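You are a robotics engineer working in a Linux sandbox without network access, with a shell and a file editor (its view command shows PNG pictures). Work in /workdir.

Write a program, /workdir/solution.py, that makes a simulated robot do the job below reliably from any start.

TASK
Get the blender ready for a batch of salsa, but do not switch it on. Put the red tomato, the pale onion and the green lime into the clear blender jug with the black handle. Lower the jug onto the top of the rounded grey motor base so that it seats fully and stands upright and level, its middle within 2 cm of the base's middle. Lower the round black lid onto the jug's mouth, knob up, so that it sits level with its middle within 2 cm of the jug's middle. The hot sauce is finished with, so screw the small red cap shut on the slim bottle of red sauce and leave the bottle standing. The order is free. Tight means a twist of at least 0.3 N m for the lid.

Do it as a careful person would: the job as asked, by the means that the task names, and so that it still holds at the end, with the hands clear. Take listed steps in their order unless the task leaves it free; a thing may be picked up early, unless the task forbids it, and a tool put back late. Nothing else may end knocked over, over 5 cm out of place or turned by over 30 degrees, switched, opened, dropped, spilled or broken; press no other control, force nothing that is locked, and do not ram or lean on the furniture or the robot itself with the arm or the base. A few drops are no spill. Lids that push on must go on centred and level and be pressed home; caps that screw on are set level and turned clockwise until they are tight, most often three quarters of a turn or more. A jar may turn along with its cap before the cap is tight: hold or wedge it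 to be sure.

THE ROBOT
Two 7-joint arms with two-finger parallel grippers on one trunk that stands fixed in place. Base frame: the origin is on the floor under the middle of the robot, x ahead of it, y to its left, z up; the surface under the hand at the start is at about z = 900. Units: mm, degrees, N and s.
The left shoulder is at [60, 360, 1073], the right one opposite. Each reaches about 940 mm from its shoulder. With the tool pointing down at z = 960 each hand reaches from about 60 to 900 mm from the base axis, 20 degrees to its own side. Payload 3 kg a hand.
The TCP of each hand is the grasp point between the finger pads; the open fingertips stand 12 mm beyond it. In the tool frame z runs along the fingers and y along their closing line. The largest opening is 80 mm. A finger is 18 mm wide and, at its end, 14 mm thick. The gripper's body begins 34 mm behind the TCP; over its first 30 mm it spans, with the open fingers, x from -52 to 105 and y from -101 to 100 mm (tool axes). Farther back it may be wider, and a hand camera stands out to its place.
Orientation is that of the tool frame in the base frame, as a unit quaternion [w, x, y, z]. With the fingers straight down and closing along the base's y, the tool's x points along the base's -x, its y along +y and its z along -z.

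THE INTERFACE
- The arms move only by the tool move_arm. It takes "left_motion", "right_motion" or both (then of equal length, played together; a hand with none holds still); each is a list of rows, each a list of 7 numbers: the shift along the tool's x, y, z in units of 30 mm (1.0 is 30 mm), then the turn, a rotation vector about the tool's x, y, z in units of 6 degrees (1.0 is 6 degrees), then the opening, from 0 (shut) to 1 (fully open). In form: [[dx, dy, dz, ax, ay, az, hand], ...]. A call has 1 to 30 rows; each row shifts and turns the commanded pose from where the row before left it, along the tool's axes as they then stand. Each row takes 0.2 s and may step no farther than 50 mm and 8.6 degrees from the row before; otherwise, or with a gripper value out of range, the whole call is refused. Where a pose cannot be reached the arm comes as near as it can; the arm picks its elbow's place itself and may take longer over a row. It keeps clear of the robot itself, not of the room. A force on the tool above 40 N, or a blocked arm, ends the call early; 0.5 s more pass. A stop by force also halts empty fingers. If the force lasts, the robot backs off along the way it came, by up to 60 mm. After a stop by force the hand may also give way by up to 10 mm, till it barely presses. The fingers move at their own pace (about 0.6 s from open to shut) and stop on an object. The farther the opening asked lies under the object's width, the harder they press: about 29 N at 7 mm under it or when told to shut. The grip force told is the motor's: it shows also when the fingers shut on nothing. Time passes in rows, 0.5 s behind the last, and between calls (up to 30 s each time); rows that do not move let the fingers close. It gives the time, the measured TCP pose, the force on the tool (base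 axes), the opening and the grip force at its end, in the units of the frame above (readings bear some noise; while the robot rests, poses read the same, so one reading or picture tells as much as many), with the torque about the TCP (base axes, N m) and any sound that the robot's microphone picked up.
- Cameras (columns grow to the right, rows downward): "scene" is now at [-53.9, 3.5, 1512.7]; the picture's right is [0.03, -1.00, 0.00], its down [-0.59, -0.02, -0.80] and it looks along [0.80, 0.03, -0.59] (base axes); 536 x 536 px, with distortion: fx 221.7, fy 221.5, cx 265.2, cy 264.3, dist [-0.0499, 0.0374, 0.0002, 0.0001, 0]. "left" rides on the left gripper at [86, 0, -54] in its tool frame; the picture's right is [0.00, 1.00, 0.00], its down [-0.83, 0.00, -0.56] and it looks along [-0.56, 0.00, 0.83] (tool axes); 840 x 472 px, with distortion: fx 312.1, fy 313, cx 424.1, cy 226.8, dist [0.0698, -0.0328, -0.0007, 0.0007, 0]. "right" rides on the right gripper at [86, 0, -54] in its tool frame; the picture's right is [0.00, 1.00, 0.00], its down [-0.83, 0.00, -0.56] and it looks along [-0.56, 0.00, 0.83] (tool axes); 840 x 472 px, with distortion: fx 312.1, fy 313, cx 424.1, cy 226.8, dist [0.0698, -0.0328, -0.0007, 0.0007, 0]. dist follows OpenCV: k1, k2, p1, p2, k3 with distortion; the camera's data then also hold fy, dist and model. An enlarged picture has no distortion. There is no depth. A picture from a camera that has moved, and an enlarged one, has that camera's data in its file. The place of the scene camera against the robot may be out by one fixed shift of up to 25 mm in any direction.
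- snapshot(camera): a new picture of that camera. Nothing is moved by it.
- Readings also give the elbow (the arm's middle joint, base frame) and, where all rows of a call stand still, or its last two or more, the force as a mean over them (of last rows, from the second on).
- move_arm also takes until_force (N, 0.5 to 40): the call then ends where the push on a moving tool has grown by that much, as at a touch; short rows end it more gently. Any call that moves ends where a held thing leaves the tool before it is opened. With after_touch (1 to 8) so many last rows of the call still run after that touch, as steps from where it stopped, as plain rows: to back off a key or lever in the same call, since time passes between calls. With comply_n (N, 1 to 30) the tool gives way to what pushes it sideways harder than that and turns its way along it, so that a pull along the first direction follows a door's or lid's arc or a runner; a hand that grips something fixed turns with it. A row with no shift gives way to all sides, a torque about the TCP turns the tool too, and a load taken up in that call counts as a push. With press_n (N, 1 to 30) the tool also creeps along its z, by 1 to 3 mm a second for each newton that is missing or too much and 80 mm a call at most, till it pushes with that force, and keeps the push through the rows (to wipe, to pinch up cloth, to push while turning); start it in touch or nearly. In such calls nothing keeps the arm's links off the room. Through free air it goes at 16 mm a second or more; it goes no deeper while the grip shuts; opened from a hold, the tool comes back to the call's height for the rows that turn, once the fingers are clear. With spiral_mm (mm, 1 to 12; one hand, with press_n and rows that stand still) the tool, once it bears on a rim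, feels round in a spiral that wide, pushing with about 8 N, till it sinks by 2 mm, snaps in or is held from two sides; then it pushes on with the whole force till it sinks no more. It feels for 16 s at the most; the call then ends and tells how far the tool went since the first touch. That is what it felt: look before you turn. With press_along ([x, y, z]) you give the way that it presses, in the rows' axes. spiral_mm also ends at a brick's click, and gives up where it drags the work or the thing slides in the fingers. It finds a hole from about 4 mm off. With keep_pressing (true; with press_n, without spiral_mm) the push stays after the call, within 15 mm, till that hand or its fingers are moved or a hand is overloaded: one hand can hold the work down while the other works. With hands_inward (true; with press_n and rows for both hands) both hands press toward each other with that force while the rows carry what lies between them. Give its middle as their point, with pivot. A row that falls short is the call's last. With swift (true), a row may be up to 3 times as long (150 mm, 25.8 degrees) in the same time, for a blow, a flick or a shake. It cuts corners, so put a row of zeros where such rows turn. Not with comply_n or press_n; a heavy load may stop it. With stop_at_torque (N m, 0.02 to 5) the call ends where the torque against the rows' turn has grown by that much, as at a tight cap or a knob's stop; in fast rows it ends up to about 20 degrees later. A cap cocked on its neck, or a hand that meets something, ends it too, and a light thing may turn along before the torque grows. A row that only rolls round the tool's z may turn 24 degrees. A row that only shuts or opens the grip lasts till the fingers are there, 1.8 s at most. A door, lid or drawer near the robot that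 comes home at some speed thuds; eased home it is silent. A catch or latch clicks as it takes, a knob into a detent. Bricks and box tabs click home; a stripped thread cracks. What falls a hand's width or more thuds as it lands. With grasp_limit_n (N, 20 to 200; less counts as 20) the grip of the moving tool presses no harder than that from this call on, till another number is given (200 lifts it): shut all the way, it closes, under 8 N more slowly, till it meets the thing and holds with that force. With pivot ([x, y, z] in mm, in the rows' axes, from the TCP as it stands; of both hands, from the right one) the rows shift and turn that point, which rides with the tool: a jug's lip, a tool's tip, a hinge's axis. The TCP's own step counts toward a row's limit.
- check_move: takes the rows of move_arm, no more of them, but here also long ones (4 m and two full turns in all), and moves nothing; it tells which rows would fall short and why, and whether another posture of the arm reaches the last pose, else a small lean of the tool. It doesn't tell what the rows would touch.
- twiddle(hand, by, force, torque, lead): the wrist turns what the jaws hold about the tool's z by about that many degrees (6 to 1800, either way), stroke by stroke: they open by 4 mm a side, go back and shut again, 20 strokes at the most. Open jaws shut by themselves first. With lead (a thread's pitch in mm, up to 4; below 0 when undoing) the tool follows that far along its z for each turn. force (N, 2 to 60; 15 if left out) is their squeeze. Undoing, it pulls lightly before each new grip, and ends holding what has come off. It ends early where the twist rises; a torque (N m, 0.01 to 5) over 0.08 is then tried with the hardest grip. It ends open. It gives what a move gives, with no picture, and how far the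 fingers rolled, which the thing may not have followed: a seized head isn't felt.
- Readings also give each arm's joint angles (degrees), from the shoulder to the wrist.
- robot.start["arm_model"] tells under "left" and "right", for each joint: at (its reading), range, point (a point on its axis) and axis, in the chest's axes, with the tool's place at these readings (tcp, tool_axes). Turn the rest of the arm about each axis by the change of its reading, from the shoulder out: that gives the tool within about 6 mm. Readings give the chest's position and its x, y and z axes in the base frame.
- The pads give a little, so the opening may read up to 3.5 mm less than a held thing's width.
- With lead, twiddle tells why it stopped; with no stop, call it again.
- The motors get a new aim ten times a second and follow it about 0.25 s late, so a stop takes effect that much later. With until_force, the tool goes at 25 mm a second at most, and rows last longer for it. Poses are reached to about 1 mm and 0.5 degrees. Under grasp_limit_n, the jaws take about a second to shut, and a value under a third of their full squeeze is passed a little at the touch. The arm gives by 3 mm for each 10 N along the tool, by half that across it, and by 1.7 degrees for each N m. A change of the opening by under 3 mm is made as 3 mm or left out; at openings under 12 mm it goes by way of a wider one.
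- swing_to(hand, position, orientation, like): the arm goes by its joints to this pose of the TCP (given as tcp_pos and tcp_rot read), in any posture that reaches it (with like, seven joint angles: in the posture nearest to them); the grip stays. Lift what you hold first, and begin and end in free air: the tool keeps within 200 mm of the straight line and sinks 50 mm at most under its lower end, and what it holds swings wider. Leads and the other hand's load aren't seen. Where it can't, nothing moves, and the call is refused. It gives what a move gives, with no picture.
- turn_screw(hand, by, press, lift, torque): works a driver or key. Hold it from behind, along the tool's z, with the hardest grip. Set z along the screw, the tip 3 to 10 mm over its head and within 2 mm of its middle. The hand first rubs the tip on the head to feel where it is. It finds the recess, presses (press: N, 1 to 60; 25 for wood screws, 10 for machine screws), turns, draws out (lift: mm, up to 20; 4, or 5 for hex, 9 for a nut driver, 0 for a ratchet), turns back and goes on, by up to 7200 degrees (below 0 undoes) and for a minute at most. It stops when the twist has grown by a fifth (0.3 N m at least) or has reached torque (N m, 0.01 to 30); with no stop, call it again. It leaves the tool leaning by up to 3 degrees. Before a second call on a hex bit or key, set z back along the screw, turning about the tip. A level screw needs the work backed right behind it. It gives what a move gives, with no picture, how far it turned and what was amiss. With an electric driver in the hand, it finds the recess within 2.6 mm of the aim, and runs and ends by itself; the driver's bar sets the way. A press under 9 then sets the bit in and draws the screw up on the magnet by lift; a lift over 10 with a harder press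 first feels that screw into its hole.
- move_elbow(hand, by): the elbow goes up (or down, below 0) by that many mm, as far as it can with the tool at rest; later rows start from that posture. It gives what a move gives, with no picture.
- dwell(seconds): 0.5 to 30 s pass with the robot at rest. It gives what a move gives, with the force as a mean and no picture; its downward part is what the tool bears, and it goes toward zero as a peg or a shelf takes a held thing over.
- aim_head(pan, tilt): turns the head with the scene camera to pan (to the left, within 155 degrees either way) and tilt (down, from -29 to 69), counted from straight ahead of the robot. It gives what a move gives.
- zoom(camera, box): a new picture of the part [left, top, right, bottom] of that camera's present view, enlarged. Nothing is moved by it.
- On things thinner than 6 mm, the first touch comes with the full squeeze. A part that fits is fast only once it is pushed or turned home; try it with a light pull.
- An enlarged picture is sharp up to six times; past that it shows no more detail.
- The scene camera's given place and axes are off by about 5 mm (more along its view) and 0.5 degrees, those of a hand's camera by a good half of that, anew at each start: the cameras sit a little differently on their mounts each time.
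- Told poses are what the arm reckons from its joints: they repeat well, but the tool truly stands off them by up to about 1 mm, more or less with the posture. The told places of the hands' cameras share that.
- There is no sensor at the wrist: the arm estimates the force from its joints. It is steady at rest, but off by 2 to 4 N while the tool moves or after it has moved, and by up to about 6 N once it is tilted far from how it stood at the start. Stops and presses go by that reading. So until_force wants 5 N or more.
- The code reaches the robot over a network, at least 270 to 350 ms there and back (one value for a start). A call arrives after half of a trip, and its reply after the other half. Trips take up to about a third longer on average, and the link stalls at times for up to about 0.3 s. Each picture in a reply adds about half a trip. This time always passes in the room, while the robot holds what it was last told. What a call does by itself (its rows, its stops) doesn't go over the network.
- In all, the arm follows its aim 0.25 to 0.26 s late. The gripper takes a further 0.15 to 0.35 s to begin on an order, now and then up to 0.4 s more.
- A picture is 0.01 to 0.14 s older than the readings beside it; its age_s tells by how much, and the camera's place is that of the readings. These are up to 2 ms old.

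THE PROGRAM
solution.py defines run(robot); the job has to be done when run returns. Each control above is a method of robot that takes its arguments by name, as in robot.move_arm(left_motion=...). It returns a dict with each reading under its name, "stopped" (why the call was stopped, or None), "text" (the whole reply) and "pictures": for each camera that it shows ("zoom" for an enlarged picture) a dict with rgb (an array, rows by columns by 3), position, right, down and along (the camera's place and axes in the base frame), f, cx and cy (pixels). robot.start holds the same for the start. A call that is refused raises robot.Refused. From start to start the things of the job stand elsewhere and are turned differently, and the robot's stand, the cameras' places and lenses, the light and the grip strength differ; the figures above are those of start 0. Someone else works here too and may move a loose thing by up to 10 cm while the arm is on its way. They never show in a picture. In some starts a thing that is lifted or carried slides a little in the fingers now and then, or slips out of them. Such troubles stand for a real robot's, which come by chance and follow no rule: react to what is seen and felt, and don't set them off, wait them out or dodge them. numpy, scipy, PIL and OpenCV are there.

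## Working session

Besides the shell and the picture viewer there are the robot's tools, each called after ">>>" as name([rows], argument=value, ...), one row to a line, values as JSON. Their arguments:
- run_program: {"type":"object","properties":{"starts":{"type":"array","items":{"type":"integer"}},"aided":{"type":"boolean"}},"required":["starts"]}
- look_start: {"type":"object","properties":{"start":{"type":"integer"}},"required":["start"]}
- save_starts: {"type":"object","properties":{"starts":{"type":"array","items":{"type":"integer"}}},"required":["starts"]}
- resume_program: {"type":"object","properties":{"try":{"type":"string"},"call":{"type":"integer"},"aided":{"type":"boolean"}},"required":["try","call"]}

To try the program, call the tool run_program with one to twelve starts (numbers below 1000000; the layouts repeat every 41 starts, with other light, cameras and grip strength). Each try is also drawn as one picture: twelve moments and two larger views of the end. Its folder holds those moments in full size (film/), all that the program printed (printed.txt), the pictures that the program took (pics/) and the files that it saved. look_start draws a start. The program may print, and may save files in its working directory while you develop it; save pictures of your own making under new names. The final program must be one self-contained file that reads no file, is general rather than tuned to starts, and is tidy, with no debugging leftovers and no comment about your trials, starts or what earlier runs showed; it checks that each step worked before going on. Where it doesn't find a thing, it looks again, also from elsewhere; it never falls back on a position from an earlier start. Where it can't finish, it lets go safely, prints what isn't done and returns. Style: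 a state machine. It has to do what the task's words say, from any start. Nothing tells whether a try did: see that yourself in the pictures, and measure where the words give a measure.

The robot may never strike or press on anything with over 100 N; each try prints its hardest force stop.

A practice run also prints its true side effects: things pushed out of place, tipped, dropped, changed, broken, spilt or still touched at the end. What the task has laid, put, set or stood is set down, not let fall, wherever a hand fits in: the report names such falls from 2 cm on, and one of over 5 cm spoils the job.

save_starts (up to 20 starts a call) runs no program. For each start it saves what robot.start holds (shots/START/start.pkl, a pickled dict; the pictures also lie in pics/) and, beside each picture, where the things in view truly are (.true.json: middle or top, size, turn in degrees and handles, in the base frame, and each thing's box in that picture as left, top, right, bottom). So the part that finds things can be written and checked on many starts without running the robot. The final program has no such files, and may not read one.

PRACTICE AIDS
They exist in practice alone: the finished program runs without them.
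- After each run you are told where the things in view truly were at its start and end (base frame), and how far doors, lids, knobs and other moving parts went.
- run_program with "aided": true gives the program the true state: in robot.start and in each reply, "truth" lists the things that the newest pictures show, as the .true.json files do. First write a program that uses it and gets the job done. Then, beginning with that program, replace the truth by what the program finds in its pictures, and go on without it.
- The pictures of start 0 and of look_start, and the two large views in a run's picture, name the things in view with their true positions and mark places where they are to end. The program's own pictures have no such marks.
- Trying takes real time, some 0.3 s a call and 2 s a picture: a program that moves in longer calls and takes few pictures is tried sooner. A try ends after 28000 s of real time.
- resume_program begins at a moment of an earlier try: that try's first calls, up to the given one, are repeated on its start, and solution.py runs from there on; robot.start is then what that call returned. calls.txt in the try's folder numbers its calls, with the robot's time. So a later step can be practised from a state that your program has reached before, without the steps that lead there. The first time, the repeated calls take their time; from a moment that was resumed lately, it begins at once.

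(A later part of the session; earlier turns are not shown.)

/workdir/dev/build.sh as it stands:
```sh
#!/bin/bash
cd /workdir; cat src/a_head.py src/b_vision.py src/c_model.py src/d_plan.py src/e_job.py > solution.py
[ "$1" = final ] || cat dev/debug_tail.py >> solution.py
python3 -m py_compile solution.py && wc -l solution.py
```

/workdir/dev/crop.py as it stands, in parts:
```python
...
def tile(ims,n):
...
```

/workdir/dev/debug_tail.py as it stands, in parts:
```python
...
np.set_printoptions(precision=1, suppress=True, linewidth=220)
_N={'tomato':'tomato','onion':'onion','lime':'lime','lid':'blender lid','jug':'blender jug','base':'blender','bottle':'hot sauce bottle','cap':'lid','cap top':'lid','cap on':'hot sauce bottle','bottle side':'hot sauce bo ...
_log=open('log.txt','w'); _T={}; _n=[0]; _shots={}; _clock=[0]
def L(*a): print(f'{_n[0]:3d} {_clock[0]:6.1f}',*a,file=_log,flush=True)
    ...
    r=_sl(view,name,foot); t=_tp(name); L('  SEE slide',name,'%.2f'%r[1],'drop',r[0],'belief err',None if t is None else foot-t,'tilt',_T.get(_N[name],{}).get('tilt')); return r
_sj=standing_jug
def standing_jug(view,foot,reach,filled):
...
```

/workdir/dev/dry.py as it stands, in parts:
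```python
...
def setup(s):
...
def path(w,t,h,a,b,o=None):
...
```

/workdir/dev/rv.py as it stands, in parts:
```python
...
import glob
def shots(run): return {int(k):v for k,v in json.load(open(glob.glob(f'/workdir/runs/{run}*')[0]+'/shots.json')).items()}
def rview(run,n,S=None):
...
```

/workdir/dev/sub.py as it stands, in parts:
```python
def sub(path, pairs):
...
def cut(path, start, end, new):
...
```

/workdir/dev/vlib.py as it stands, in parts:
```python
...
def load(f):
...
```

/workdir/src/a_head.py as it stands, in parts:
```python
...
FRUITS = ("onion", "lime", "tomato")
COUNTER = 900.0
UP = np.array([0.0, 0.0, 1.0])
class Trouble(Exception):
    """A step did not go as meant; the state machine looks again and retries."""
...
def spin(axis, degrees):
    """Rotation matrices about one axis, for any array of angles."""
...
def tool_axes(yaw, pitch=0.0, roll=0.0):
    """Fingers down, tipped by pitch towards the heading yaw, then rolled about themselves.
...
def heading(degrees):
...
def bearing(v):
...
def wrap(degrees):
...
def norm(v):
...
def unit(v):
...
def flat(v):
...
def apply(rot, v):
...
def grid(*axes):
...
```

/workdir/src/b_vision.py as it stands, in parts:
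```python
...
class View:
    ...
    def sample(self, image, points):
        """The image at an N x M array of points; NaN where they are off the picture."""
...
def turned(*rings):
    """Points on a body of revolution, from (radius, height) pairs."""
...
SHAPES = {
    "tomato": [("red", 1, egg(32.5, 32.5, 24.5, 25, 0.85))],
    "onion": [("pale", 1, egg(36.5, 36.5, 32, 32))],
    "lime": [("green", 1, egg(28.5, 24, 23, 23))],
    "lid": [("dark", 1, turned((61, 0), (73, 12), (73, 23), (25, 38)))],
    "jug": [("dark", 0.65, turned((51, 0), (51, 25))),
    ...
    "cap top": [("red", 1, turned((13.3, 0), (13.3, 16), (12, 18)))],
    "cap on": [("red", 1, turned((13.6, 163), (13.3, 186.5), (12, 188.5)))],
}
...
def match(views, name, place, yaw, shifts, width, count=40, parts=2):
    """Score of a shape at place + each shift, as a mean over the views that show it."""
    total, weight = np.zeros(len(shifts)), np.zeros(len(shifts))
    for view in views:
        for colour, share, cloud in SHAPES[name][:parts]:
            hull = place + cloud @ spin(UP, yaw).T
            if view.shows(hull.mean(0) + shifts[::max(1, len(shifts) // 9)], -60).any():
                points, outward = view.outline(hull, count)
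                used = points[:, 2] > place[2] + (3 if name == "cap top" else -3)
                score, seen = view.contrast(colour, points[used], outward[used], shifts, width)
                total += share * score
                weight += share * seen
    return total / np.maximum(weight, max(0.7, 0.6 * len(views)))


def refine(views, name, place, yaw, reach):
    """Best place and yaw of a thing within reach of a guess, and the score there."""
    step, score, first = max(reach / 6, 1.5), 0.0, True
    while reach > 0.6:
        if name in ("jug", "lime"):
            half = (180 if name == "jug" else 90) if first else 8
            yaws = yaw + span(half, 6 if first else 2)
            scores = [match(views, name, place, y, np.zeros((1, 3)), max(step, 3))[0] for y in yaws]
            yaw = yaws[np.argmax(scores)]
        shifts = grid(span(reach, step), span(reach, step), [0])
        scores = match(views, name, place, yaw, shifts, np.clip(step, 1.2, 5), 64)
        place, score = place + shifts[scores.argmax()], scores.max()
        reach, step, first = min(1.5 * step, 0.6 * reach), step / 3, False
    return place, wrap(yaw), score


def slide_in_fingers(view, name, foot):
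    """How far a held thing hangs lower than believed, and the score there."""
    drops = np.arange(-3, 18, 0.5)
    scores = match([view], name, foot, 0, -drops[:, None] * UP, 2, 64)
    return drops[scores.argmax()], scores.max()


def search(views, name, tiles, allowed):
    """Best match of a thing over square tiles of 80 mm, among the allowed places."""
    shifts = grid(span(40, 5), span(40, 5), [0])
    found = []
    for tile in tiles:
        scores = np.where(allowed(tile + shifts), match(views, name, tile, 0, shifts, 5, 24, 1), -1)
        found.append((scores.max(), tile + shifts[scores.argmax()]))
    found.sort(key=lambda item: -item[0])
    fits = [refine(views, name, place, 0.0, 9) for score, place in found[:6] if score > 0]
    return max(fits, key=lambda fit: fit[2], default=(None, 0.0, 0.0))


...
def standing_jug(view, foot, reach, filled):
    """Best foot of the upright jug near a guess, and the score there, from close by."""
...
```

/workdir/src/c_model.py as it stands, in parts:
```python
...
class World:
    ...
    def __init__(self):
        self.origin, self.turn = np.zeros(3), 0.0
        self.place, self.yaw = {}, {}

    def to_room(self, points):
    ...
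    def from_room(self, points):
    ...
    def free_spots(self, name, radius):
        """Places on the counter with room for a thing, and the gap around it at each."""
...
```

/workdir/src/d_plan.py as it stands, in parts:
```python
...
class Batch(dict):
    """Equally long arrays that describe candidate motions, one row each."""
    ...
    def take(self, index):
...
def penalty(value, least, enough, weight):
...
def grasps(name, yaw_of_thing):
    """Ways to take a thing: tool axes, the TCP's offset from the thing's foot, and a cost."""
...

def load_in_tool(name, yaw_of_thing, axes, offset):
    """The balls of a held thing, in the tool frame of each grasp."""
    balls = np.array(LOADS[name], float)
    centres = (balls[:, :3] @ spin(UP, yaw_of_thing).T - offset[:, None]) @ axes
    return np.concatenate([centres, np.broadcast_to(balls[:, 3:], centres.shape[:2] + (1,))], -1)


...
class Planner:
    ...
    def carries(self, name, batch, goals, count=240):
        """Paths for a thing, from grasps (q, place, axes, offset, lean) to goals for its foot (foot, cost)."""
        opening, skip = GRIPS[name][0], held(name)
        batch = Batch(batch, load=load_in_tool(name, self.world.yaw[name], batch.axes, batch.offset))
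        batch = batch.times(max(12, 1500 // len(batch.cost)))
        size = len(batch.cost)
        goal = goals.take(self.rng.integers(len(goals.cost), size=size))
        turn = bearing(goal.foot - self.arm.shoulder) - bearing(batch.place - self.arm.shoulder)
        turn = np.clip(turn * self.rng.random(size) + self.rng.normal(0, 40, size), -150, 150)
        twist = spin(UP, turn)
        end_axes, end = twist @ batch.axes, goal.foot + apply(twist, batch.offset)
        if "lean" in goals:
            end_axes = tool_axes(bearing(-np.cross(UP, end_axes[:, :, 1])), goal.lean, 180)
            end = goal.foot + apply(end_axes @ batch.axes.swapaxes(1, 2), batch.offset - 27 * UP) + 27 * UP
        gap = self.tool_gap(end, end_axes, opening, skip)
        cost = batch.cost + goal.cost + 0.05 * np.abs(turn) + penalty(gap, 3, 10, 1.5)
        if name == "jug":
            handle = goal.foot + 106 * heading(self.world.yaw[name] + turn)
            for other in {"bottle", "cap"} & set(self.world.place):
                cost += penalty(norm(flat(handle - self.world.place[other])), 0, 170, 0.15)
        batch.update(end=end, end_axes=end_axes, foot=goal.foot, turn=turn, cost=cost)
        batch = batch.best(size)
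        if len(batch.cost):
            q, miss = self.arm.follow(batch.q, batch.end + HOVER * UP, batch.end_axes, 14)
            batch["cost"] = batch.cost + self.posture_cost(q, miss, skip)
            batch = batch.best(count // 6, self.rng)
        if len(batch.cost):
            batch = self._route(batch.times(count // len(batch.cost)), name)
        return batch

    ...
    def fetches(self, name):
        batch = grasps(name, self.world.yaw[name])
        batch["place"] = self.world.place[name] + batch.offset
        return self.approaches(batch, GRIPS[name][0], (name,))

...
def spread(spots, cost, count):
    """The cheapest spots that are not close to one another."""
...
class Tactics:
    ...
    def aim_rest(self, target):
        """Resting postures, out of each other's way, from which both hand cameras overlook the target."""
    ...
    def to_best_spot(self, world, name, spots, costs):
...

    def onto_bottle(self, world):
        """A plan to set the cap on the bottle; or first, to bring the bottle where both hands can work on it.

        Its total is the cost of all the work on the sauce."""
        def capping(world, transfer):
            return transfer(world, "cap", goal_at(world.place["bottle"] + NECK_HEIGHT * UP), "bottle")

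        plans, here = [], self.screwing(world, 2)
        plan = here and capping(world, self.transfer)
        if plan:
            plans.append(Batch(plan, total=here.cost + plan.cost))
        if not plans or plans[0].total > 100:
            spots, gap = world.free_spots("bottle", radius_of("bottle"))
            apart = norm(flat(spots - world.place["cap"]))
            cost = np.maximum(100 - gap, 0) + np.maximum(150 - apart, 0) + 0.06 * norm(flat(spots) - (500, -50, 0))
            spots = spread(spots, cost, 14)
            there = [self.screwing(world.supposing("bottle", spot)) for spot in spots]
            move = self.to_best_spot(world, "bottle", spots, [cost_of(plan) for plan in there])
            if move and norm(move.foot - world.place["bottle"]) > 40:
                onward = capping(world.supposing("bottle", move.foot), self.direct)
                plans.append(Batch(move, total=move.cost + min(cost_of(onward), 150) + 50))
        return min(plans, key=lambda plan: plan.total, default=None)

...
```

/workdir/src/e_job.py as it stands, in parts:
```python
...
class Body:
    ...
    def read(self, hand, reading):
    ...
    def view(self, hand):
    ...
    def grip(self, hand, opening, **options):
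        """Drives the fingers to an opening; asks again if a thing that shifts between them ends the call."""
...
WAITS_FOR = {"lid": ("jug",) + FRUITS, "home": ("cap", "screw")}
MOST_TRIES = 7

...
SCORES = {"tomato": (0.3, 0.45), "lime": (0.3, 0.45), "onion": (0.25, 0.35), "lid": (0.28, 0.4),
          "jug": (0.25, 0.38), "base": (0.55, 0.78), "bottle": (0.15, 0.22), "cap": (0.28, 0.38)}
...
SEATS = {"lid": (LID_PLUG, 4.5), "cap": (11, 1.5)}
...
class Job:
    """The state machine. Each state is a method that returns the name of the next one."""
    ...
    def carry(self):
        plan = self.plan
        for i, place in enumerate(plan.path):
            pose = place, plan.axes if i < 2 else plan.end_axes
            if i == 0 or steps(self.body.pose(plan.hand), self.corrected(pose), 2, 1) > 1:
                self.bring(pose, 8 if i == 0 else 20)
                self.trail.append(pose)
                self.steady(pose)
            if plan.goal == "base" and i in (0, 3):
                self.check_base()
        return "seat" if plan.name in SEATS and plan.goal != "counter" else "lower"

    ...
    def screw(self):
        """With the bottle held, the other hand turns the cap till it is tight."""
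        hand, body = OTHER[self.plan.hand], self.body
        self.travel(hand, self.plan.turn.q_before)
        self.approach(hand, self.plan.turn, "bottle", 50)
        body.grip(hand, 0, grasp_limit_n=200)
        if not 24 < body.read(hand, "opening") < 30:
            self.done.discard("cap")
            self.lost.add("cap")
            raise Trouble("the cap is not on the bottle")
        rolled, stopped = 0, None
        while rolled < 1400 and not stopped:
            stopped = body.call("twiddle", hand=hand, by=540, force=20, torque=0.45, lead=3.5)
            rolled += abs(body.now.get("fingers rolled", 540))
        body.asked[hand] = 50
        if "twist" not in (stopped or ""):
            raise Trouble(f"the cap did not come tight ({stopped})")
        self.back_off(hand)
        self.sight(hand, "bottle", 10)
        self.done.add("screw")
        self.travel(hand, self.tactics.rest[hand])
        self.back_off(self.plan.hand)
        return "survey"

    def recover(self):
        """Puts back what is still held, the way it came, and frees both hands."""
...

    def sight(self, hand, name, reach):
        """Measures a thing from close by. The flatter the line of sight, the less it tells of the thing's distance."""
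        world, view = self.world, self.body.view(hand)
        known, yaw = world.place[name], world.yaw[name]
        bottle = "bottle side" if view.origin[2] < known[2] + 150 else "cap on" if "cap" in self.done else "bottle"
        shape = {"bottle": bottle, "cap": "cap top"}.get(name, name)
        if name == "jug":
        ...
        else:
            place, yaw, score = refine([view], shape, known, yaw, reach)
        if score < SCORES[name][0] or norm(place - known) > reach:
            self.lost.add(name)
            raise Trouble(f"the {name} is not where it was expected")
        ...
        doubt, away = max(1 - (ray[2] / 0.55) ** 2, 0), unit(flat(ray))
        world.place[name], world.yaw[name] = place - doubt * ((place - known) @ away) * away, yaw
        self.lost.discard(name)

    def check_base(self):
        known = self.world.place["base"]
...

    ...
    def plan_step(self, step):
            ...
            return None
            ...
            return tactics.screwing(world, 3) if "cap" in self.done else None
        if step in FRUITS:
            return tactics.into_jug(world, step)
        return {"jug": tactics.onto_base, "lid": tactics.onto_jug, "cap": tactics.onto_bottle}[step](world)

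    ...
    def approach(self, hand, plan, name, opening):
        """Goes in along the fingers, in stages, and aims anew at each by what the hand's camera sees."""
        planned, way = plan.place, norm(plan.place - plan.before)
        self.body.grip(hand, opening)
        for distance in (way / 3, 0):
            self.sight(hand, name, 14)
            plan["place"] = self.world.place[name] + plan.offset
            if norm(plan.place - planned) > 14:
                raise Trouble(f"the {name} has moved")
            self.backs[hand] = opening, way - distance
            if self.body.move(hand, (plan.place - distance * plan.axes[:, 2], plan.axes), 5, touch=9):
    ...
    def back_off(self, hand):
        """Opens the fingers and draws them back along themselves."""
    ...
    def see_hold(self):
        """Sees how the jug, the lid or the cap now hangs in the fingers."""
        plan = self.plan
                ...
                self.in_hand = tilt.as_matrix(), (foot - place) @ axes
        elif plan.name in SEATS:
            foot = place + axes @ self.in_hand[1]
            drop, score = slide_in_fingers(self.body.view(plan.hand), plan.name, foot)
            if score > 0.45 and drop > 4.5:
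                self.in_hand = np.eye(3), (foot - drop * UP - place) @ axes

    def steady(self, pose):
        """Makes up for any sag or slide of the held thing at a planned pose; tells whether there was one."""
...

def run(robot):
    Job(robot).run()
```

View /workdir/v/b.png

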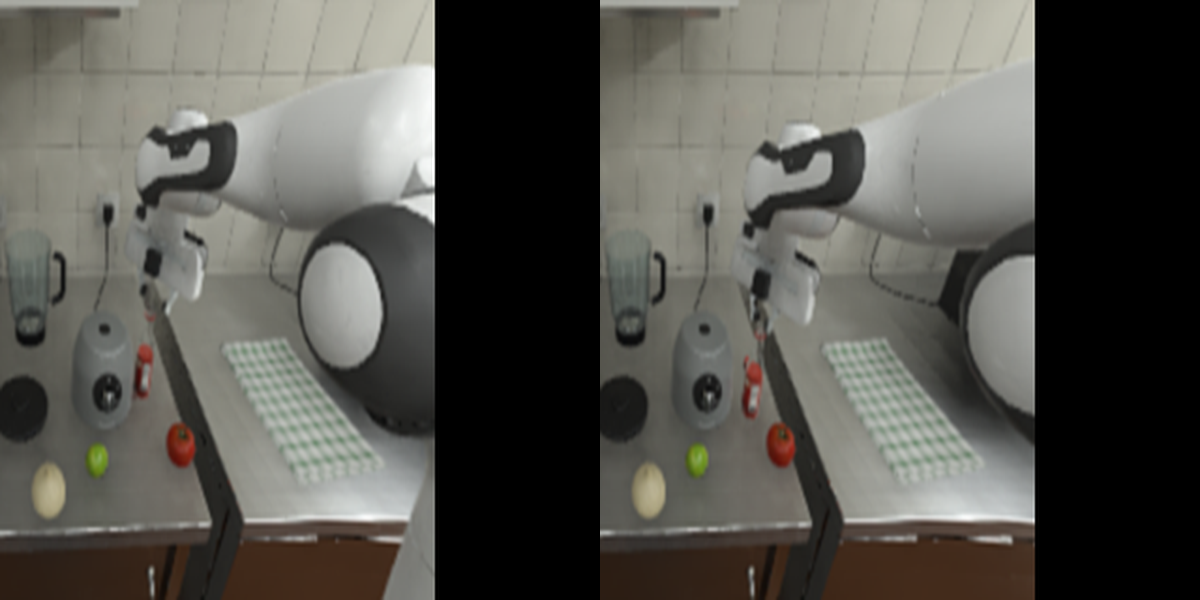

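View /workdir/v/a.png

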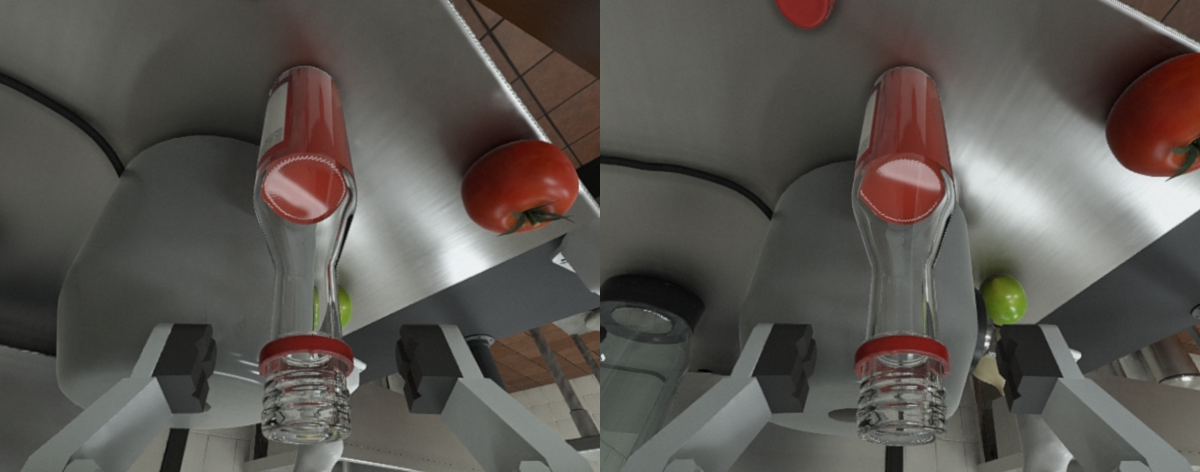

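```bash
cd /workdir && cat dev/sub.py; cat dev/mk.sh; head -30 dev/r2.py; cat dev/dry.py; ls shots | tr '\n' ' '; cat dev/lg.sh
```

```text
def sub(path, pairs):
    s=open(path).read()
    for a,b in pairs:
        assert s.count(a)==1,(path,s.count(a),a)
        s=s.replace(a,b)
    open(path,'w').write(s)
def cut(path, start, end, new):
    s=open(path).read(); assert s.count(start)==1,(path,start,s.count(start)); i=s.index(start); j=s.index(end,i+1) if end else len(s)
    open(path,'w').write(s[:i]+new+s[j:])
#!/bin/bash
cat /workdir/dev/lib0.py /workdir/dev/kin0.py /workdir/dev/$1 > /workdir/solution.py
import sys; sys.path.insert(0,'/workdir/dev')
from rect import *
D='runs/005_start0/'
cv2.imwrite('v/a.png',cat([rect(D+'h0.pkl',(450,-330),170,1220,1540,2.7,normal=(0,-1),gain=1.3),rect(D+'h1.pkl',(450,-330),170,1220,1540,2.7,normal=(0,-1),gain=1.3)]))
cv2.imwrite('v/b.png',cat([rect(D+'h1z.pkl',(450,-330),70,1230,1310,7,normal=(0,-1),gain=1.3),rect(D+'h3z.pkl',(450,-330),70,1230,1330,7,normal=(0,-1),gain=1.3)]))
exec(open('/workdir/dev/vlib.py').read())
for f in ('c_model','d_plan'): exec(compile(open(f'/workdir/src/{f}.py').read(),f,'exec'))
rooms=pickle.load(open('/workdir/dev/rooms.pkl','rb'))
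def setup(s):
    d=pickle.load(open(f'/workdir/shots/{s}/start.pkl','rb')); T=truth(s); w=World(); w.origin,w.turn=rooms[s]
    if 'microwave time dial' in T and s!=32: w.origin=flat(np.array(T['microwave time dial']['centre'])-(67,661,0)); w.turn=0
    for n in NAMES:
        p=true_place(T,n); w.place[n]=p if p is not None else w.from_room(np.array([334,49,900.])); w.yaw[n]=T.get(NAMES[n],{}).get('yaw',0)
    t=Tactics(d); t.aim_rest(w.from_room(np.array([250,300,900.])))
    return d,w,t
def path(w,t,h,a,b,o=None):
    p=t.planner(w,h,o).free_path(a,b,t.rest[h],25); return 'X' if p is None else str(len(p)-1)
if __name__=='__main__':
  for s in map(int,sys.argv[1:]):
    d,w,t=setup(s); t0=time.time(); out=f'{s:2d} '; home=w.place['bottle']
    B,S=('jug',)+FRUITS+('lid',),('cap','screw','home')
    for step in S+B if t.sauce_goes_first(w) else B+S:
        if step=='home' and norm(w.place['bottle']-home)<35: continue
        if step=='screw':
            p=t.screwing(w,3)
            if p is None: out+='SCREW-NONE '
            else: out+=f'hold:{p.hand[0]}{p.cost:.0f}[{path(w,t,p.hand,t.rest[p.hand],p.q_before)}{path(w,t,OTHER[p.hand],t.rest[OTHER[p.hand]],p.turn.q_before,p.q)}] '
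            continue
        for k in range(4):
            if step=='jug': p=t.onto_base(w)
            elif step=='lid': p=t.onto_jug(w)
            elif step=='cap': p=t.onto_bottle(w)
            elif step=='home': p=t.back_to(w,'bottle',home)
            else: p=t.into_jug(w,step)
            if p is None: out+=f'{step[:3].upper()}-NONE '; break
            a=path(w,t,p.hand,t.rest[p.hand],p.q_before)
            w.place[p.name]=p.foot; w.yaw[p.name]+=p.turn
            if p.name in FRUITS and p.goal=='jug' or p.goal=='bottle': del w.place[p.name]
            if p.name=='lid' and p.goal=='jug': w.place['lid']=p.foot-12*UP
            q=t.arms[p.hand].follow(p.q_end[None],(p.end-60*p.end_axes[:,2])[None],p.end_axes[None],8)[0][0]
            out+=f'{p.name[:3]}{">" if p.goal=="counter" else ""}:{p.hand[0]}{p.cost:.0f}/{p.lean:.0f}[{a}{path(w,t,p.hand,q,t.rest[p.hand])}] '
            if p.goal!='counter': break
    print(out,f'{time.time()-t0:.0f}s',flush=True)
0 1 10 11 12 13 14 15 16 17 18 19 2 20 21 22 23 24 25 26 27 28 29 3 30 31 32 33 34 35 36 37 38 39 4 40 41 42 43 44 45 46 47 48 49 5 50 51 52 53 54 55 56 57 58 59 6 7 8 9 #!/bin/bash
# lg.sh run [pattern] : log without swings
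grep -v "swing_to\|SURVEY\|CHOOSE\| REACH\| GRASP" /workdir/runs/$1*/log.txt | sed "s/{'fingers rolled.*}//; s/ q \[[^]]*\]//" | cut -c1-${W:-190}
```

```bash
cd /workdir && cat > dev/res.py <<'E'
"""res.py RUN 'setup code' : builds solution.py to go on from a resumed moment"""
import sys,json,re,pickle,glob,os
run=sys.argv[1]; setup=sys.argv[2]; d=glob.glob(f'/workdir/runs/{run}*')[0]; s=int(d.split('start')[-1])
st=pickle.load(open(f'/workdir/shots/{s}/start.pkl','rb'))
S=json.load(open(d+'/shots.json')); cal={v['hand']:(v['shift'],v['cast']) for v in S.values()}
m=re.search(r'room \[(.*?)\] (\S+)',open(d+'/log.txt').read())
os.system('/workdir/dev/build.sh')
tail=f'''

def run(robot):
    start=dict(robot.start); start.update(robot.dwell(seconds=0.5)); start['arm_model']={json.loads(json.dumps(st['arm_model'],default=lambda a:a.tolist()))!r}
    class R:
        def __getattr__(self,k): return start if k=='start' else getattr(robot,k)
    job=Job(R()); body,world=job.body,job.world
    for h,(a,b) in {cal!r}.items(): body.shift[h],body.cast[h]=np.array(a),np.array(b,np.float32)
    world.origin,world.turn=np.array({[float(x) for x in m[1].split()]}),{m[2]}
    job.tactics.aim_rest(world.from_room(np.array([250,300,COUNTER]))); job.lost=set()
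    def put(n,x,y,z=900,yaw=0): world.place[n],world.yaw[n]=np.array([x,y,z],float),yaw
    job.orient=lambda:'survey'
'''+''.join('    '+l+'\n' for l in setup.split('\n'))+'    job.run()\n'
open('/workdir/solution.py','a').write(tail)
E
python3 - <<'E'
import sys; sys.path.insert(0,'/workdir/dev')
from sub import *
sub('src/b_vision.py',[
('''    "cap on": [''','''    "cap lying": [("red", 1, turned((13.3, -9), (13.3, 9)) @ spin((0, 1, 0), 90) + 13.5 * UP)],
    "cap on": ['''),
('''(3 if name == "cap top" else -3)''','''(3 if name in ("cap top", "cap lying") else -3)'''),
('''        if name in ("jug", "lime"):''','''        if name in ("jug", "lime", "cap lying"):'''),
('''    drops = np.arange(-3, 18, 0.5)''','''    drops = np.arange(-3, 18 if name in ("lid", "cap") else 27, 0.5)'''),
('''def search(views, name, tiles, allowed):''','''def hollow(view, middle, axis):
    """How much darker an end of the cap is within than round its rim."""
    circle = Rotation.align_vectors([axis], [UP])[0].apply(heading(np.arange(0, 360, 10)))
    red = view.sample(view.log[..., 0], middle + np.arange(3, 14.1, 0.5)[:, None, None] * circle)
    return np.median(red[-7:].max(0)) - np.median(red[:10])


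def lie_of_cap(view, place, reach):
    """The cap's foot, its tilt (0 upright, 90 on its side, 180 upside down), the way its mouth faces, and the score."""
    foot, _, score = refine([view], "cap top", place, 0, reach)
    side_foot, yaw, side_score = refine([view], "cap lying", foot, 0, 8)
    if side_score < score + 0.03:
        return foot, 180 * (hollow(view, foot + 18 * UP, UP) > 0.4), 0, score
    near = heading(yaw) * np.sign((view.origin - side_foot) @ heading(yaw))
    mouth = near if hollow(view, side_foot + 13.5 * UP + 9 * near, near) > 0.4 else -near
    return side_foot, 90, bearing(mouth), side_score


def search(views, name, tiles, allowed):'''),
])
sub('src/c_model.py',[('''        self.place, self.yaw = {}, {}
''','''        self.place, self.yaw, self.cap_tilt = {}, {}, 0
''')])
sub('src/d_plan.py',[
('''def load_in_tool(''','''def rolling_grasps(tilt, mouth):
    """Ways to take the tilted cap, each with the lean that rolls it towards upright, or at a cost only moves it."""
    leans = (-25, -12, 0, 12, 25, 38, 50)
    yaw, lean, end_lean = grid(mouth + np.arange(0, 360, 180 if tilt == 90 else 15), leans, leans).T
    roll = (lean - end_lean) * np.cos(np.radians(yaw - mouth)) if tilt == 90 else np.abs(lean - end_lean)
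    cost = np.where(roll == 0, 120, penalty(roll, 60 if tilt == 90 else 70, 75, 1))
    offset = np.tile(18.5 * UP, (len(yaw), 1))
    batch = Batch(axes=tool_axes(yaw, lean, 180), offset=offset, lean=lean, end_lean=end_lean, cost=cost)
    return batch.take(np.isfinite(cost))


def load_in_tool('''),
('''        if "lean" in goals:
            end_axes = tool_axes(bearing(-np.cross(UP, end_axes[:, :, 1])), goal.lean, 180)
''','''        end_yaw = bearing(-np.cross(UP, end_axes[:, :, 1]))
        if "end_lean" in batch:
            end_axes = tool_axes(end_yaw, batch.end_lean, 180)
        elif "lean" in goals:
            end_axes = tool_axes(end_yaw, goal.lean, 180)
'''),
('''        batch = grasps(name, self.world.yaw[name])
''','''        tilt, yaw = self.world.cap_tilt * (name == "cap"), self.world.yaw[name]
        batch = rolling_grasps(tilt, yaw) if tilt else grasps(name, yaw)
'''),
('''    def onto_bottle(self, world):''','''    def righting(self, world):
        """A plan to roll the tilted cap a quarter turn and set it down again, where it has room."""
        spots, gap = world.free_spots("cap", 70)
        cost = 0.5 * np.maximum(80 - gap, 0) + 0.05 * norm(spots - world.place["cap"])
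        chosen = spread(spots, cost, 6)
        return self.to_best_spot(world, "cap", chosen, 3 * np.arange(len(chosen)))

    def onto_bottle(self, world):'''),
])
sub('src/e_job.py',[
('''MOST_TRIES = 7''','''MOST_TRIES = 10'''),
('''                self.trail.append(pose)
                self.steady(pose)
''','''                self.steady(pose)
                self.trail.append(pose)
'''),
('''        self.back_off(self.plan.hand)
        return "survey"
''','''        self.back_off(self.plan.hand)
        self.lost.add("bottle")
        return "survey"
'''),
('''        else:
            place, yaw, score = refine([view], shape, known, yaw, reach)
        if score <''','''        elif name == "cap" and known[2] < COUNTER + 50:
            place, tilt, yaw, score = lie_of_cap(view, known, reach)
        else:
            place, yaw, score = refine([view], shape, known, yaw, reach)
        if score <'''),
('''        known, yaw = world.place[name], world.yaw[name]
        bottle =''','''        known, yaw, tilt = world.place[name], world.yaw[name], world.cap_tilt
        bottle ='''),
('''        world.place[name], world.yaw[name] = place - doubt * ((place - known) @ away) * away, yaw
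''','''        world.place[name], world.yaw[name], world.cap_tilt = place - doubt * ((place - known) @ away) * away, yaw, tilt
'''),
('''        if step in FRUITS:
            return tactics.into_jug''','''        if step == "cap" and world.cap_tilt:
            return tactics.righting(world)
        if step in FRUITS:
            return tactics.into_jug'''),
('''        planned, way = plan.place, norm(plan.place - plan.before)
        self.body.grip(hand, opening)
        for distance in (way / 3, 0):
            self.sight(hand, name, 14)
''','''        planned, way = plan.place, norm(plan.place - plan.before)
        tilt, mouth = self.world.cap_tilt, self.world.yaw[name]
        self.body.grip(hand, opening)
        for distance in (way / 3, 0):
            self.sight(hand, name, 14)
            if self.world.cap_tilt != tilt or name == "cap" and tilt == 90 and abs(wrap(self.world.yaw[name] - mouth)) > 15:
                raise Trouble("the cap lies otherwise than was thought")
'''),
('''        elif plan.name in SEATS:
            foot = place + axes @ self.in_hand[1]
            drop, score = slide_in_fingers(self.body.view(plan.hand), plan.name, foot)
            if score > 0.45 and drop > 4.5:
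                self.in_hand = np.eye(3), (foot - drop * UP - place) @ axes
''','''        elif plan.name not in FRUITS and "end_lean" not in plan:
            foot = place + axes @ self.in_hand[1]
            shape = {"bottle": "cap on" if "cap" in self.done else "neck"}.get(plan.name, plan.name)
            drop, score = slide_in_fingers(self.body.view(plan.hand), shape, foot)
            if score > 0.45 and drop > 4.5:
                self.in_hand = np.eye(3), (foot - drop * UP - place) @ axes
                if drop > 8 and len(self.trail) == 1:
                    raise Trouble(f"the {plan.name} has slid to the tips of the fingers")
'''),
('''"""Sees how the jug, the lid or the cap now hangs in the fingers."""''','''"""Sees how a thing now hangs in the fingers, where that matters for setting it down."""'''),
])
sub('dev/debug_tail.py',[("'cap top':'lid',","'cap top':'lid','cap lying':'lid',"),
("_sj=standing_jug","""_ho=hollow
def hollow(view,middle,axis):
    r=_ho(view,middle,axis); L('  SEE hollow %.2f'%r,axis,'open %.0f'%np.degrees(np.arcsin(unit(view.origin-middle)@axis))); return r
_sj=standing_jug""")])
E
cat > dev/capt.py <<'E'
exec(open('/workdir/dev/rv.py').read().split("\nif __name__")[0])
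import re
for run in sys.argv[1:]:
  for d in sorted(glob.glob(f'/workdir/runs/{run}*')):
    r=d.split('/')[-1]
    if not os.path.exists(d+'/shots.json'): continue
    S=shots(r); out=[]
    for l in open(d+'/log.txt'):
        m=re.match(r'\s*(\d+)\s+\S+\s+SEE cap top \S+ at \[(.*?)\]',l)
        if m and float(m[2].split()[2])<950:
            n=int(m[1]); p=np.array(m[2].split(),float); v=rview(r,n,S)
            f,_,a=refine([v],'cap top',p,0,14); g,y,b=refine([v],'cap lying',f,0,8)
            out.append(f"{n} t{v.T.get('lid',{}).get('tilt')} {a:.2f}/{b:.2f} h{hollow(v,f+18*UP,UP):.2f} o{np.degrees(np.arcsin(unit(v.origin-f-18*UP)[2])):.0f}")
    print(r,' | '.join(out),flush=True)
E
head -12 dev/vlib.py; python3 dev/capt.py 039 038 2>&1 | cut -c1-600
```

```text
import sys,pickle,json,time; sys.path.insert(0,'/workdir/dev')
for f in ('a_head','b_vision'): exec(compile(open(f'/workdir/src/{f}.py').read(),f,'exec'))
from summ import truth
from lib0 import q2R
np.set_printoptions(precision=1,suppress=True,linewidth=200)
def start_views(s):
    d=pickle.load(open(f'/workdir/shots/{s}/start.pkl','rb')); V=[];C=[]
    for h in HANDS:
        sh,sc=camera_shift(View(d['pictures'][h]),np.array(d[h+'_tcp_pos']),q2R(d[h+'_tcp_rot']),d[h+'_opening'])
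        V.append(View(d['pictures'][h],sh)); C.append((sh,round(float(sc),2)))
    return d,V,C
NAMES={'tomato':'tomato','onion':'onion','lime':'lime','lid':'blender lid','jug':'blender jug','base':'blender','bottle':'hot sauce bottle','cap':'lid'}
Traceback (most recent call last):
  File "/workdir/dev/capt.py", line 6, in <module>
    if not os.path.exists(d+'/shots.json'): continue
           ^^
NameError: name 'os' is not defined. Did you forget to import 'os'?
```

```bash
cd /workdir && sed -i 's/^import re$/import re,os/' dev/capt.py && python3 dev/capt.py 039 038 025 020 2>&1 | cut -c1-620
```

```text
039_start17 133 t0 0.84/0.79 h-0.01 o34 | 135 t0 0.84/0.47 h-0.02 o20 | 137 t0 0.81/0.40 h-0.01 o8
039_start18 165 t0 0.66/0.58 h-0.06 o34 | 167 t0 0.53/0.28 h-0.10 o19 | 169 t0 0.28/0.23 h-0.10 o5
039_start19 134 t0 0.80/0.74 h-0.03 o34 | 136 t0 0.81/0.48 h-0.03 o20 | 138 t0 0.70/0.39 h-0.05 o8
039_start20 156 t0 0.84/0.70 h-0.05 o33 | 158 t0 0.83/0.42 h-0.06 o19 | 160 t0 0.78/0.36 h-0.15 o7 | 178 t0 0.86/0.70 h0.00 o70 | 180 t0 0.87/0.61 h-0.01 o56 | 182 t0 0.86/0.72 h0.07 o42 | 198 t180 0.80/0.57 h1.50 o47 | 200 t180 0.78/0.53 h1.35 o31 | 202 t180 0.69/0.32 h1.41 o18 | 337 t180 0.74/0.57 h1.14 o34 | 339 t180 0.68/0.35 h1.20 o19 | 341 t180 0.48/0.23 h0.63 o5 | 476 t180 0.74/0.60 h1.13 o34 | 478 t180 0.67/0.35 h1.10 o19 | 480 t180 0.56/0.26 h1.27 o7 | 615 tNone 0.76/0.58 h1.06 o34 | 617 tNone 0.70/0.37 h1.03 o19 | 619 tNone 0.56/0.26 h1.07 o7
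039_start21 156 t0 0.84/0.69 h0.09 o58 | 158 t0 0.84/0.66 h0.02 o43 | 160 t0 0.83/0.59 h-0.01 o31
039_start22 178 t0 0.84/0.64 h-0.01 o47 | 180 t0 0.85/0.65 h0.05 o32 | 182 t0 0.80/0.38 h0.08 o19 | 316 t0 0.84/0.69 h-0.01 o47 | 318 t0 0.84/0.64 h0.04 o32 | 320 t0 0.81/0.38 h0.07 o19
039_start23 137 t0 0.82/0.74 h-0.04 o34 | 139 t0 0.81/0.40 h-0.05 o20 | 141 t0 0.75/0.33 h-0.15 o7
039_start24 135 t0 0.84/0.62 h0.00 o59 | 137 t0 0.81/0.60 h-0.00 o43 | 139 t0 0.79/0.60 h0.03 o31
039_start25 162 t0 0.83/0.66 h-0.04 o36 | 164 t0 0.82/0.37 h-0.02 o21 | 166 t0 0.70/0.29 h-0.10 o9
039_start26 135 t0 0.77/0.61 h0.02 o46 | 137 t0 0.72/0.49 h0.12 o32 | 139 t0 0.61/0.32 h0.12 o20
039_start27 161 t0 0.83/0.73 h-0.03 o34 | 163 t0 0.83/0.41 h-0.02 o19 | 165 t0 0.76/0.32 h-0.34 o6
039_start28 55 t0 0.81/0.55 h-0.07 o47 | 57 t0 0.81/0.57 h-0.02 o32 | 59 t0 0.79/0.35 h0.00 o19
038_start10 32 t0 0.78/0.63 h-0.03 o47 | 34 t0 0.78/0.49 h-0.03 o31 | 36 t0 0.75/0.34 h0.03 o19
038_start11 8 t0 0.83/0.65 h0.45 o59 | 10 t0 0.79/0.54 h0.03 o43 | 12 t0 0.79/0.59 h0.16 o30
038_start12 8 t0 0.81/0.63 h0.04 o47 | 10 t0 0.78/0.52 h0.14 o32 | 12 t0 0.68/0.30 h0.06 o20
038_start13 153 t0 0.86/0.75 h0.01 o59 | 155 t0 0.86/0.58 h0.01 o43 | 157 t0 0.85/0.59 h0.09 o31 | 237 t0 0.85/0.71 h0.00 o47 | 239 t0 0.85/0.70 h-0.00 o32 | 241 t0 0.81/0.42 h0.07 o19
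038_start14 11 t0 0.60/0.55 h0.06 o35 | 13 t0 0.58/0.30 h0.11 o20 | 15 t0 0.42/0.18 h0.07 o7
038_start15 132 t0 0.84/0.68 h-0.01 o71 | 134 t0 0.85/0.59 h0.04 o56 | 136 t0 0.83/0.63 h0.35 o45
038_start16 137 t0 0.83/0.77 h-0.04 o34 | 139 t0 0.82/0.43 h-0.01 o19 | 141 t0 0.76/0.40 h-0.06 o8
038_start7 29 t0 0.84/0.74 h-0.05 o35 | 31 t0 0.83/0.41 h-0.06 o20 | 33 t0 0.74/0.33 h-0.08 o8
025_start0 156 t0 0.84/0.74 h-0.00 o34 | 158 t0 0.84/0.44 h0.01 o19 | 160 t0 0.81/0.35 h0.01 o7
025_start10 31 t0 0.79/0.56 h-0.06 o47 | 33 t0 0.80/0.50 h0.01 o31 | 35 t0 0.78/0.34 h0.02 o19
025_start6 189 t0 0.84/0.62 h-0.01 o84 | 191 t0 0.86/0.64 h0.03 o69 | 193 t0 0.85/0.55 h0.21 o56
025_start7 48 t0 0.82/0.71 h-0.06 o35 | 50 t0 0.79/0.38 h0.02 o20 | 52 t0 0.66/0.30 h-0.06 o7
025_start8 164 t0 0.82/0.64 h-0.01 o47 | 166 t0 0.81/0.58 h0.03 o33 | 168 t0 0.80/0.38 h0.09 o20
025_start9 182 t0 0.83/0.76 h-0.03 o33 | 184 t0 0.82/0.36 h-0.07 o18 | 186 t0 0.66/0.28 h-0.21 o5 | 271 t0 0.83/0.75 h-0.03 o33 | 273 t0 0.82/0.38 h-0.03 o18 | 275 t0 0.68/0.28 h-0.23 o4
020_start0 
020_start1 8 t0 0.78/0.69 h-0.03 o34 | 10 t0 0.76/0.29 h-0.04 o19 | 12 t0 0.53/0.34 h0.31 o6
020_start2 154 t0 0.81/0.62 h-0.01 o34 | 156 t0 0.77/0.38 h0.01 o20 | 158 t0 0.70/0.30 h-0.04 o9
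020_start4 154 t0 0.85/0.72 h0.01 o59 | 156 t0 0.86/0.57 h0.02 o44 | 158 t0 0.84/0.63 h0.08 o31
020_start5 140 t0 0.85/0.72 h0.00 o70 | 142 t0 0.87/0.64 h-0.00 o57 | 144 t0 0.87/0.66 h0.05 o45
```

```bash
cd /workdir && python3 - <<'E'
import sys; sys.path.insert(0,'/workdir/dev')
from sub import *
sub('src/b_vision.py',[
('''def hollow(view, middle, axis):
    """How much darker an end of the cap is within than round its rim."""''','''def hollow(view, middle, axis):
    """Whether an end of the cap is its mouth, which is darker within than round its rim."""'''),
('''    return np.median(red[-7:].max(0)) - np.median(red[:10])
''','''    return np.median(red[-7:].max(0)) - np.median(red[:10]) > 0.6
'''),
('''180 * (hollow(view, foot + 18 * UP, UP) > 0.4), 0, score''','''180 * hollow(view, foot + 18 * UP, UP), 0, score'''),
('''9 * near, near) > 0.4 else''','''9 * near, near) else'''),
('''side_score < score + 0.03''','''side_score < score'''),
])
cut('src/e_job.py','    def sight(self','    def check_base','''    def sight(self, hand, name, reach, strictness=1.0):
        """Measures a thing from close by. The flatter the line of sight, the less it tells of the thing's distance."""
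        world, view = self.world, self.body.view(hand)
        known, yaw, tilt = world.place[name], world.yaw[name], world.cap_tilt
        bottle = "bottle side" if view.origin[2] < known[2] + 150 else "cap on" if "cap" in self.done else "bottle"
        shape = {"bottle": bottle, "cap": "cap lying" if tilt == 90 else "cap top"}.get(name, name)
        ray = unit(known + SHAPES[shape][-1][2].mean(0)[2] * UP - view.origin)
        if name == "jug":
            place, score = standing_jug(view, known, reach, not self.done.isdisjoint(FRUITS))
        elif name == "cap" and known[2] < COUNTER + 50 and ray[2] < -0.45:
            place, tilt, yaw, score = lie_of_cap(view, known, reach)
        else:
            place, yaw, score = refine([view], shape, known, yaw, reach)
        if score < strictness * SCORES[name][0] or norm(place - known) > reach:
            self.lost.add(name)
            raise Trouble(f"the {name} is not where it was expected")
        doubt, away = max(1 - (ray[2] / 0.55) ** 2, 0), unit(flat(ray))
        world.place[name], world.yaw[name], world.cap_tilt = place - doubt * ((place - known) @ away) * away, yaw, tilt
        self.lost.discard(name)

''')
sub('src/e_job.py',[('''        self.sight(hand, name, 14)
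        if "path" in plan:''','''        self.sight(hand, name, 14, 0.6)
        if "path" in plan:''')])
sub('dev/debug_tail.py',[("L('  SEE hollow %.2f'%r,","L('  SEE hollow',r,")])
E
grep -h -B1 "not where it was expected" runs/0[23][0-9]*/log.txt | grep SEE | cut -c1-130
python3 dev/res.py 039_start20 "job.steps=[*BLENDER_STEPS,*SAUCE_STEPS]; job.done=set(BLENDER_STEPS); job.home=np.array([491,-26,900.])
put('base',677,-30); put('jug',679,-33,1050,-91); put('lid',679,-34,1243); put('bottle',367,109); put('cap',389,182)"
```

```text
  8   44.1   SEE bottle 0.26 at [ 826.3 -253.1  900. ] moved [ 15.8 -10.4   0. ] err [11.3 -7.1  0. ] tilt 0
 17   64.7   SEE bottle 0.25 at [ 829.8 -245.7  900. ] moved [16.9 -1.8  0. ] err [14.8  0.3  0. ] tilt 0
 26   87.3   SEE bottle 0.25 at [ 829.4 -246.1  900. ] moved [16.9 -2.6  0. ] err [14.4 -0.1  0. ] tilt 0
 35  109.5   SEE bottle 0.27 at [ 828.9 -241.8  900. ] moved [16.3  2.1  0. ] err [13.9  4.2  0. ] tilt 0
 44  131.7   SEE bottle 0.15 at [ 806.3 -249.1  900. ] moved [-5.7 -5.4  0. ] err [-8.7 -3.1  0. ] tilt 0
 53  152.1   SEE bottle 0.26 at [ 826.6 -253.6  900. ] moved [ 14.3 -10.1   0. ] err [11.6 -7.6  0. ] tilt 0
 62  172.4   SEE bottle 0.30 at [ 824.3 -257.   900. ] moved [ 11.9 -13.7   0. ] err [  9.3 -11.    0. ] tilt 0
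126  296.5   SEE jug rim E -0.00 at [680.8 193.9 900. ] moved [14.3 15.2  0. ] err [ 5.2 81.   0. ] tilt 0
165  323.6   SEE bottle 0.37 at [ 526.6 -237.4  900. ] moved [ -3.1 -14.3   0. ] err [ -2.4 -15.4   0. ] tilt 0
185  369.3   SEE bottle side 0.58 at [ 460.3 -164.1  900. ] moved [ -2.9 -18.4   0. ] err [ -1.7 -17.1   0. ] tilt 0
132  307.8   SEE jug rim E 0.09 at [663.6 250.1 900. ] moved [ 14.6 -12.8   0. ] err [78.7 15.1  0. ] tilt 0
165  346.9   SEE lime 0.44 at [ 507.3 -158.2  900. ] moved [ 5.4 -9.4  0. ] err [ 2.3 -9.2  0. ] tilt 0
158  316.4   SEE bottle side 0.46 at [ 562.6 -308.2  900. ] moved [ 15.8 -18.4   0. ] err [ 16.6 -17.2   0. ] tilt 0
117  264.8   SEE lid 0.12 at [550.7 170.6 900. ] moved [-11.4  -9.9   0. ] err [-1.3 58.6  0. ] tilt 0
379  719.5   SEE cap on 0.69 at [517.  -94.9 900. ] moved [ 5.4 16.3  0. ] err [4.  9.1 0. ] tilt 0
164  337.0   SEE bottle side 0.37 at [ 398.8 -111.6  900. ] moved [-2.3 14.3  0. ] err [-2.2 14.4  0. ] tilt 0
141  316.0   SEE jug rim E 0.04 at [819.   73.8 900. ] moved [-8.2 10.2  0. ] err [54.1 48.8  0. ] tilt 0
1702 solution.py
```

>>> resume_program(try="039_start20", call=191, aided=true)

```text
start 20: the program ran to its end; ended at 745 s after 176 calls; force stops 0; side effects: none; picture: runs/043_start20/film.png
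truly, at the start (base frame, mm): tomato middle [451.0, -173.0, 925.0], turned 5.0 degrees; blender jug middle [795.0, 233.0, 1003.0], turned -90.0 degrees; onion middle [394.0, 140.0, 939.0], turned 155.0 degrees; lime middle [409.0, 7.0, 923.0], turned 9.0 degrees; blender middle [678.0, -29.0, 975.0], turned -91.0 degrees; blender lid middle [431.0, 319.0, 919.0], turned 87.0 degrees; hot sauce bottle middle [493.0, -27.0, 991.0], turned -23.0 degrees; microwave time dial middle [383.0, 462.0, 1057.0], turned to 0.0 degrees (shut 0.0, open 330.0); blender drive middle [678.0, -29.0, 1046.0], turned to -0.0 degrees (shut 0.0, open 180.0); blender speed dial middle [585.0, -28.0, 985.0], turned to 0.0 degrees (shut 0.0, open 120.0)
truly, at the end (base frame, mm): tomato middle [700.0, -50.0, 1163.0], turned 167.0 degrees; blender jug middle [678.0, -58.0, 1153.0], turned -91.0 degrees; onion middle [661.0, -44.0, 1119.0], turned -24.0 degrees; lime middle [708.0, -8.0, 1135.0], turned 152.0 degrees; blender middle [678.0, -29.0, 975.0], turned -91.0 degrees; blender lid middle [679.0, -34.0, 1262.0], turned 75.0 degrees; hot sauce bottle middle [493.0, -28.0, 991.0], turned -1.0 degrees; microwave time dial middle [383.0, 462.0, 1057.0], turned to 0.0 degrees (shut 0.0, open 330.0)
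truly, parts that move: microwave time dial turns from 0 (shut) to 330 (open) degrees: 0 at the start, 0 to 0 on the way, 0 at the end; blender drive turns from 0 (shut) to 180 (open) degrees: -0 at the start, -0 to -0 on the way, 0 at the end; blender speed dial turns from 0 (shut) to 120 (open) degrees: 0 at the start, 0 to 0 on the way, 0 at the end; microwave start button slides from 0 (shut) to 2 (open) mm: -0 at the start, -0 to -0 on the way, -0 at the end; microwave stop button slides from 0 (shut) to 2 (open) mm: -0 at the start, -0 to -0 on the way, -0 at the end; right steel cupboard sliding door slides from 0 (shut) to 440 (open) mm: 0 at the start, 0 to 0 on the way, 0 at the end; microwave door turns from 0 (shut) to 100 (open) degrees: 0 at the start, 0 to 0 on the way, 0 at the end
reach: the cap lies otherwise than was thought
reach: no free way for the right arm
reach: no free way for the right arm
reach: the cap lies otherwise than was thought
reach: the cap lies otherwise than was thought
reach: the cap lies otherwise than was thought
reach: the cap lies otherwise than was thought
reach: the cap lies otherwise than was thought
reach: the cap lies otherwise than was thought
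carry: the bottle has slid to the tips of the fingers
Not done: the cap is not on the bottle; the cap is not screwed tight.
```

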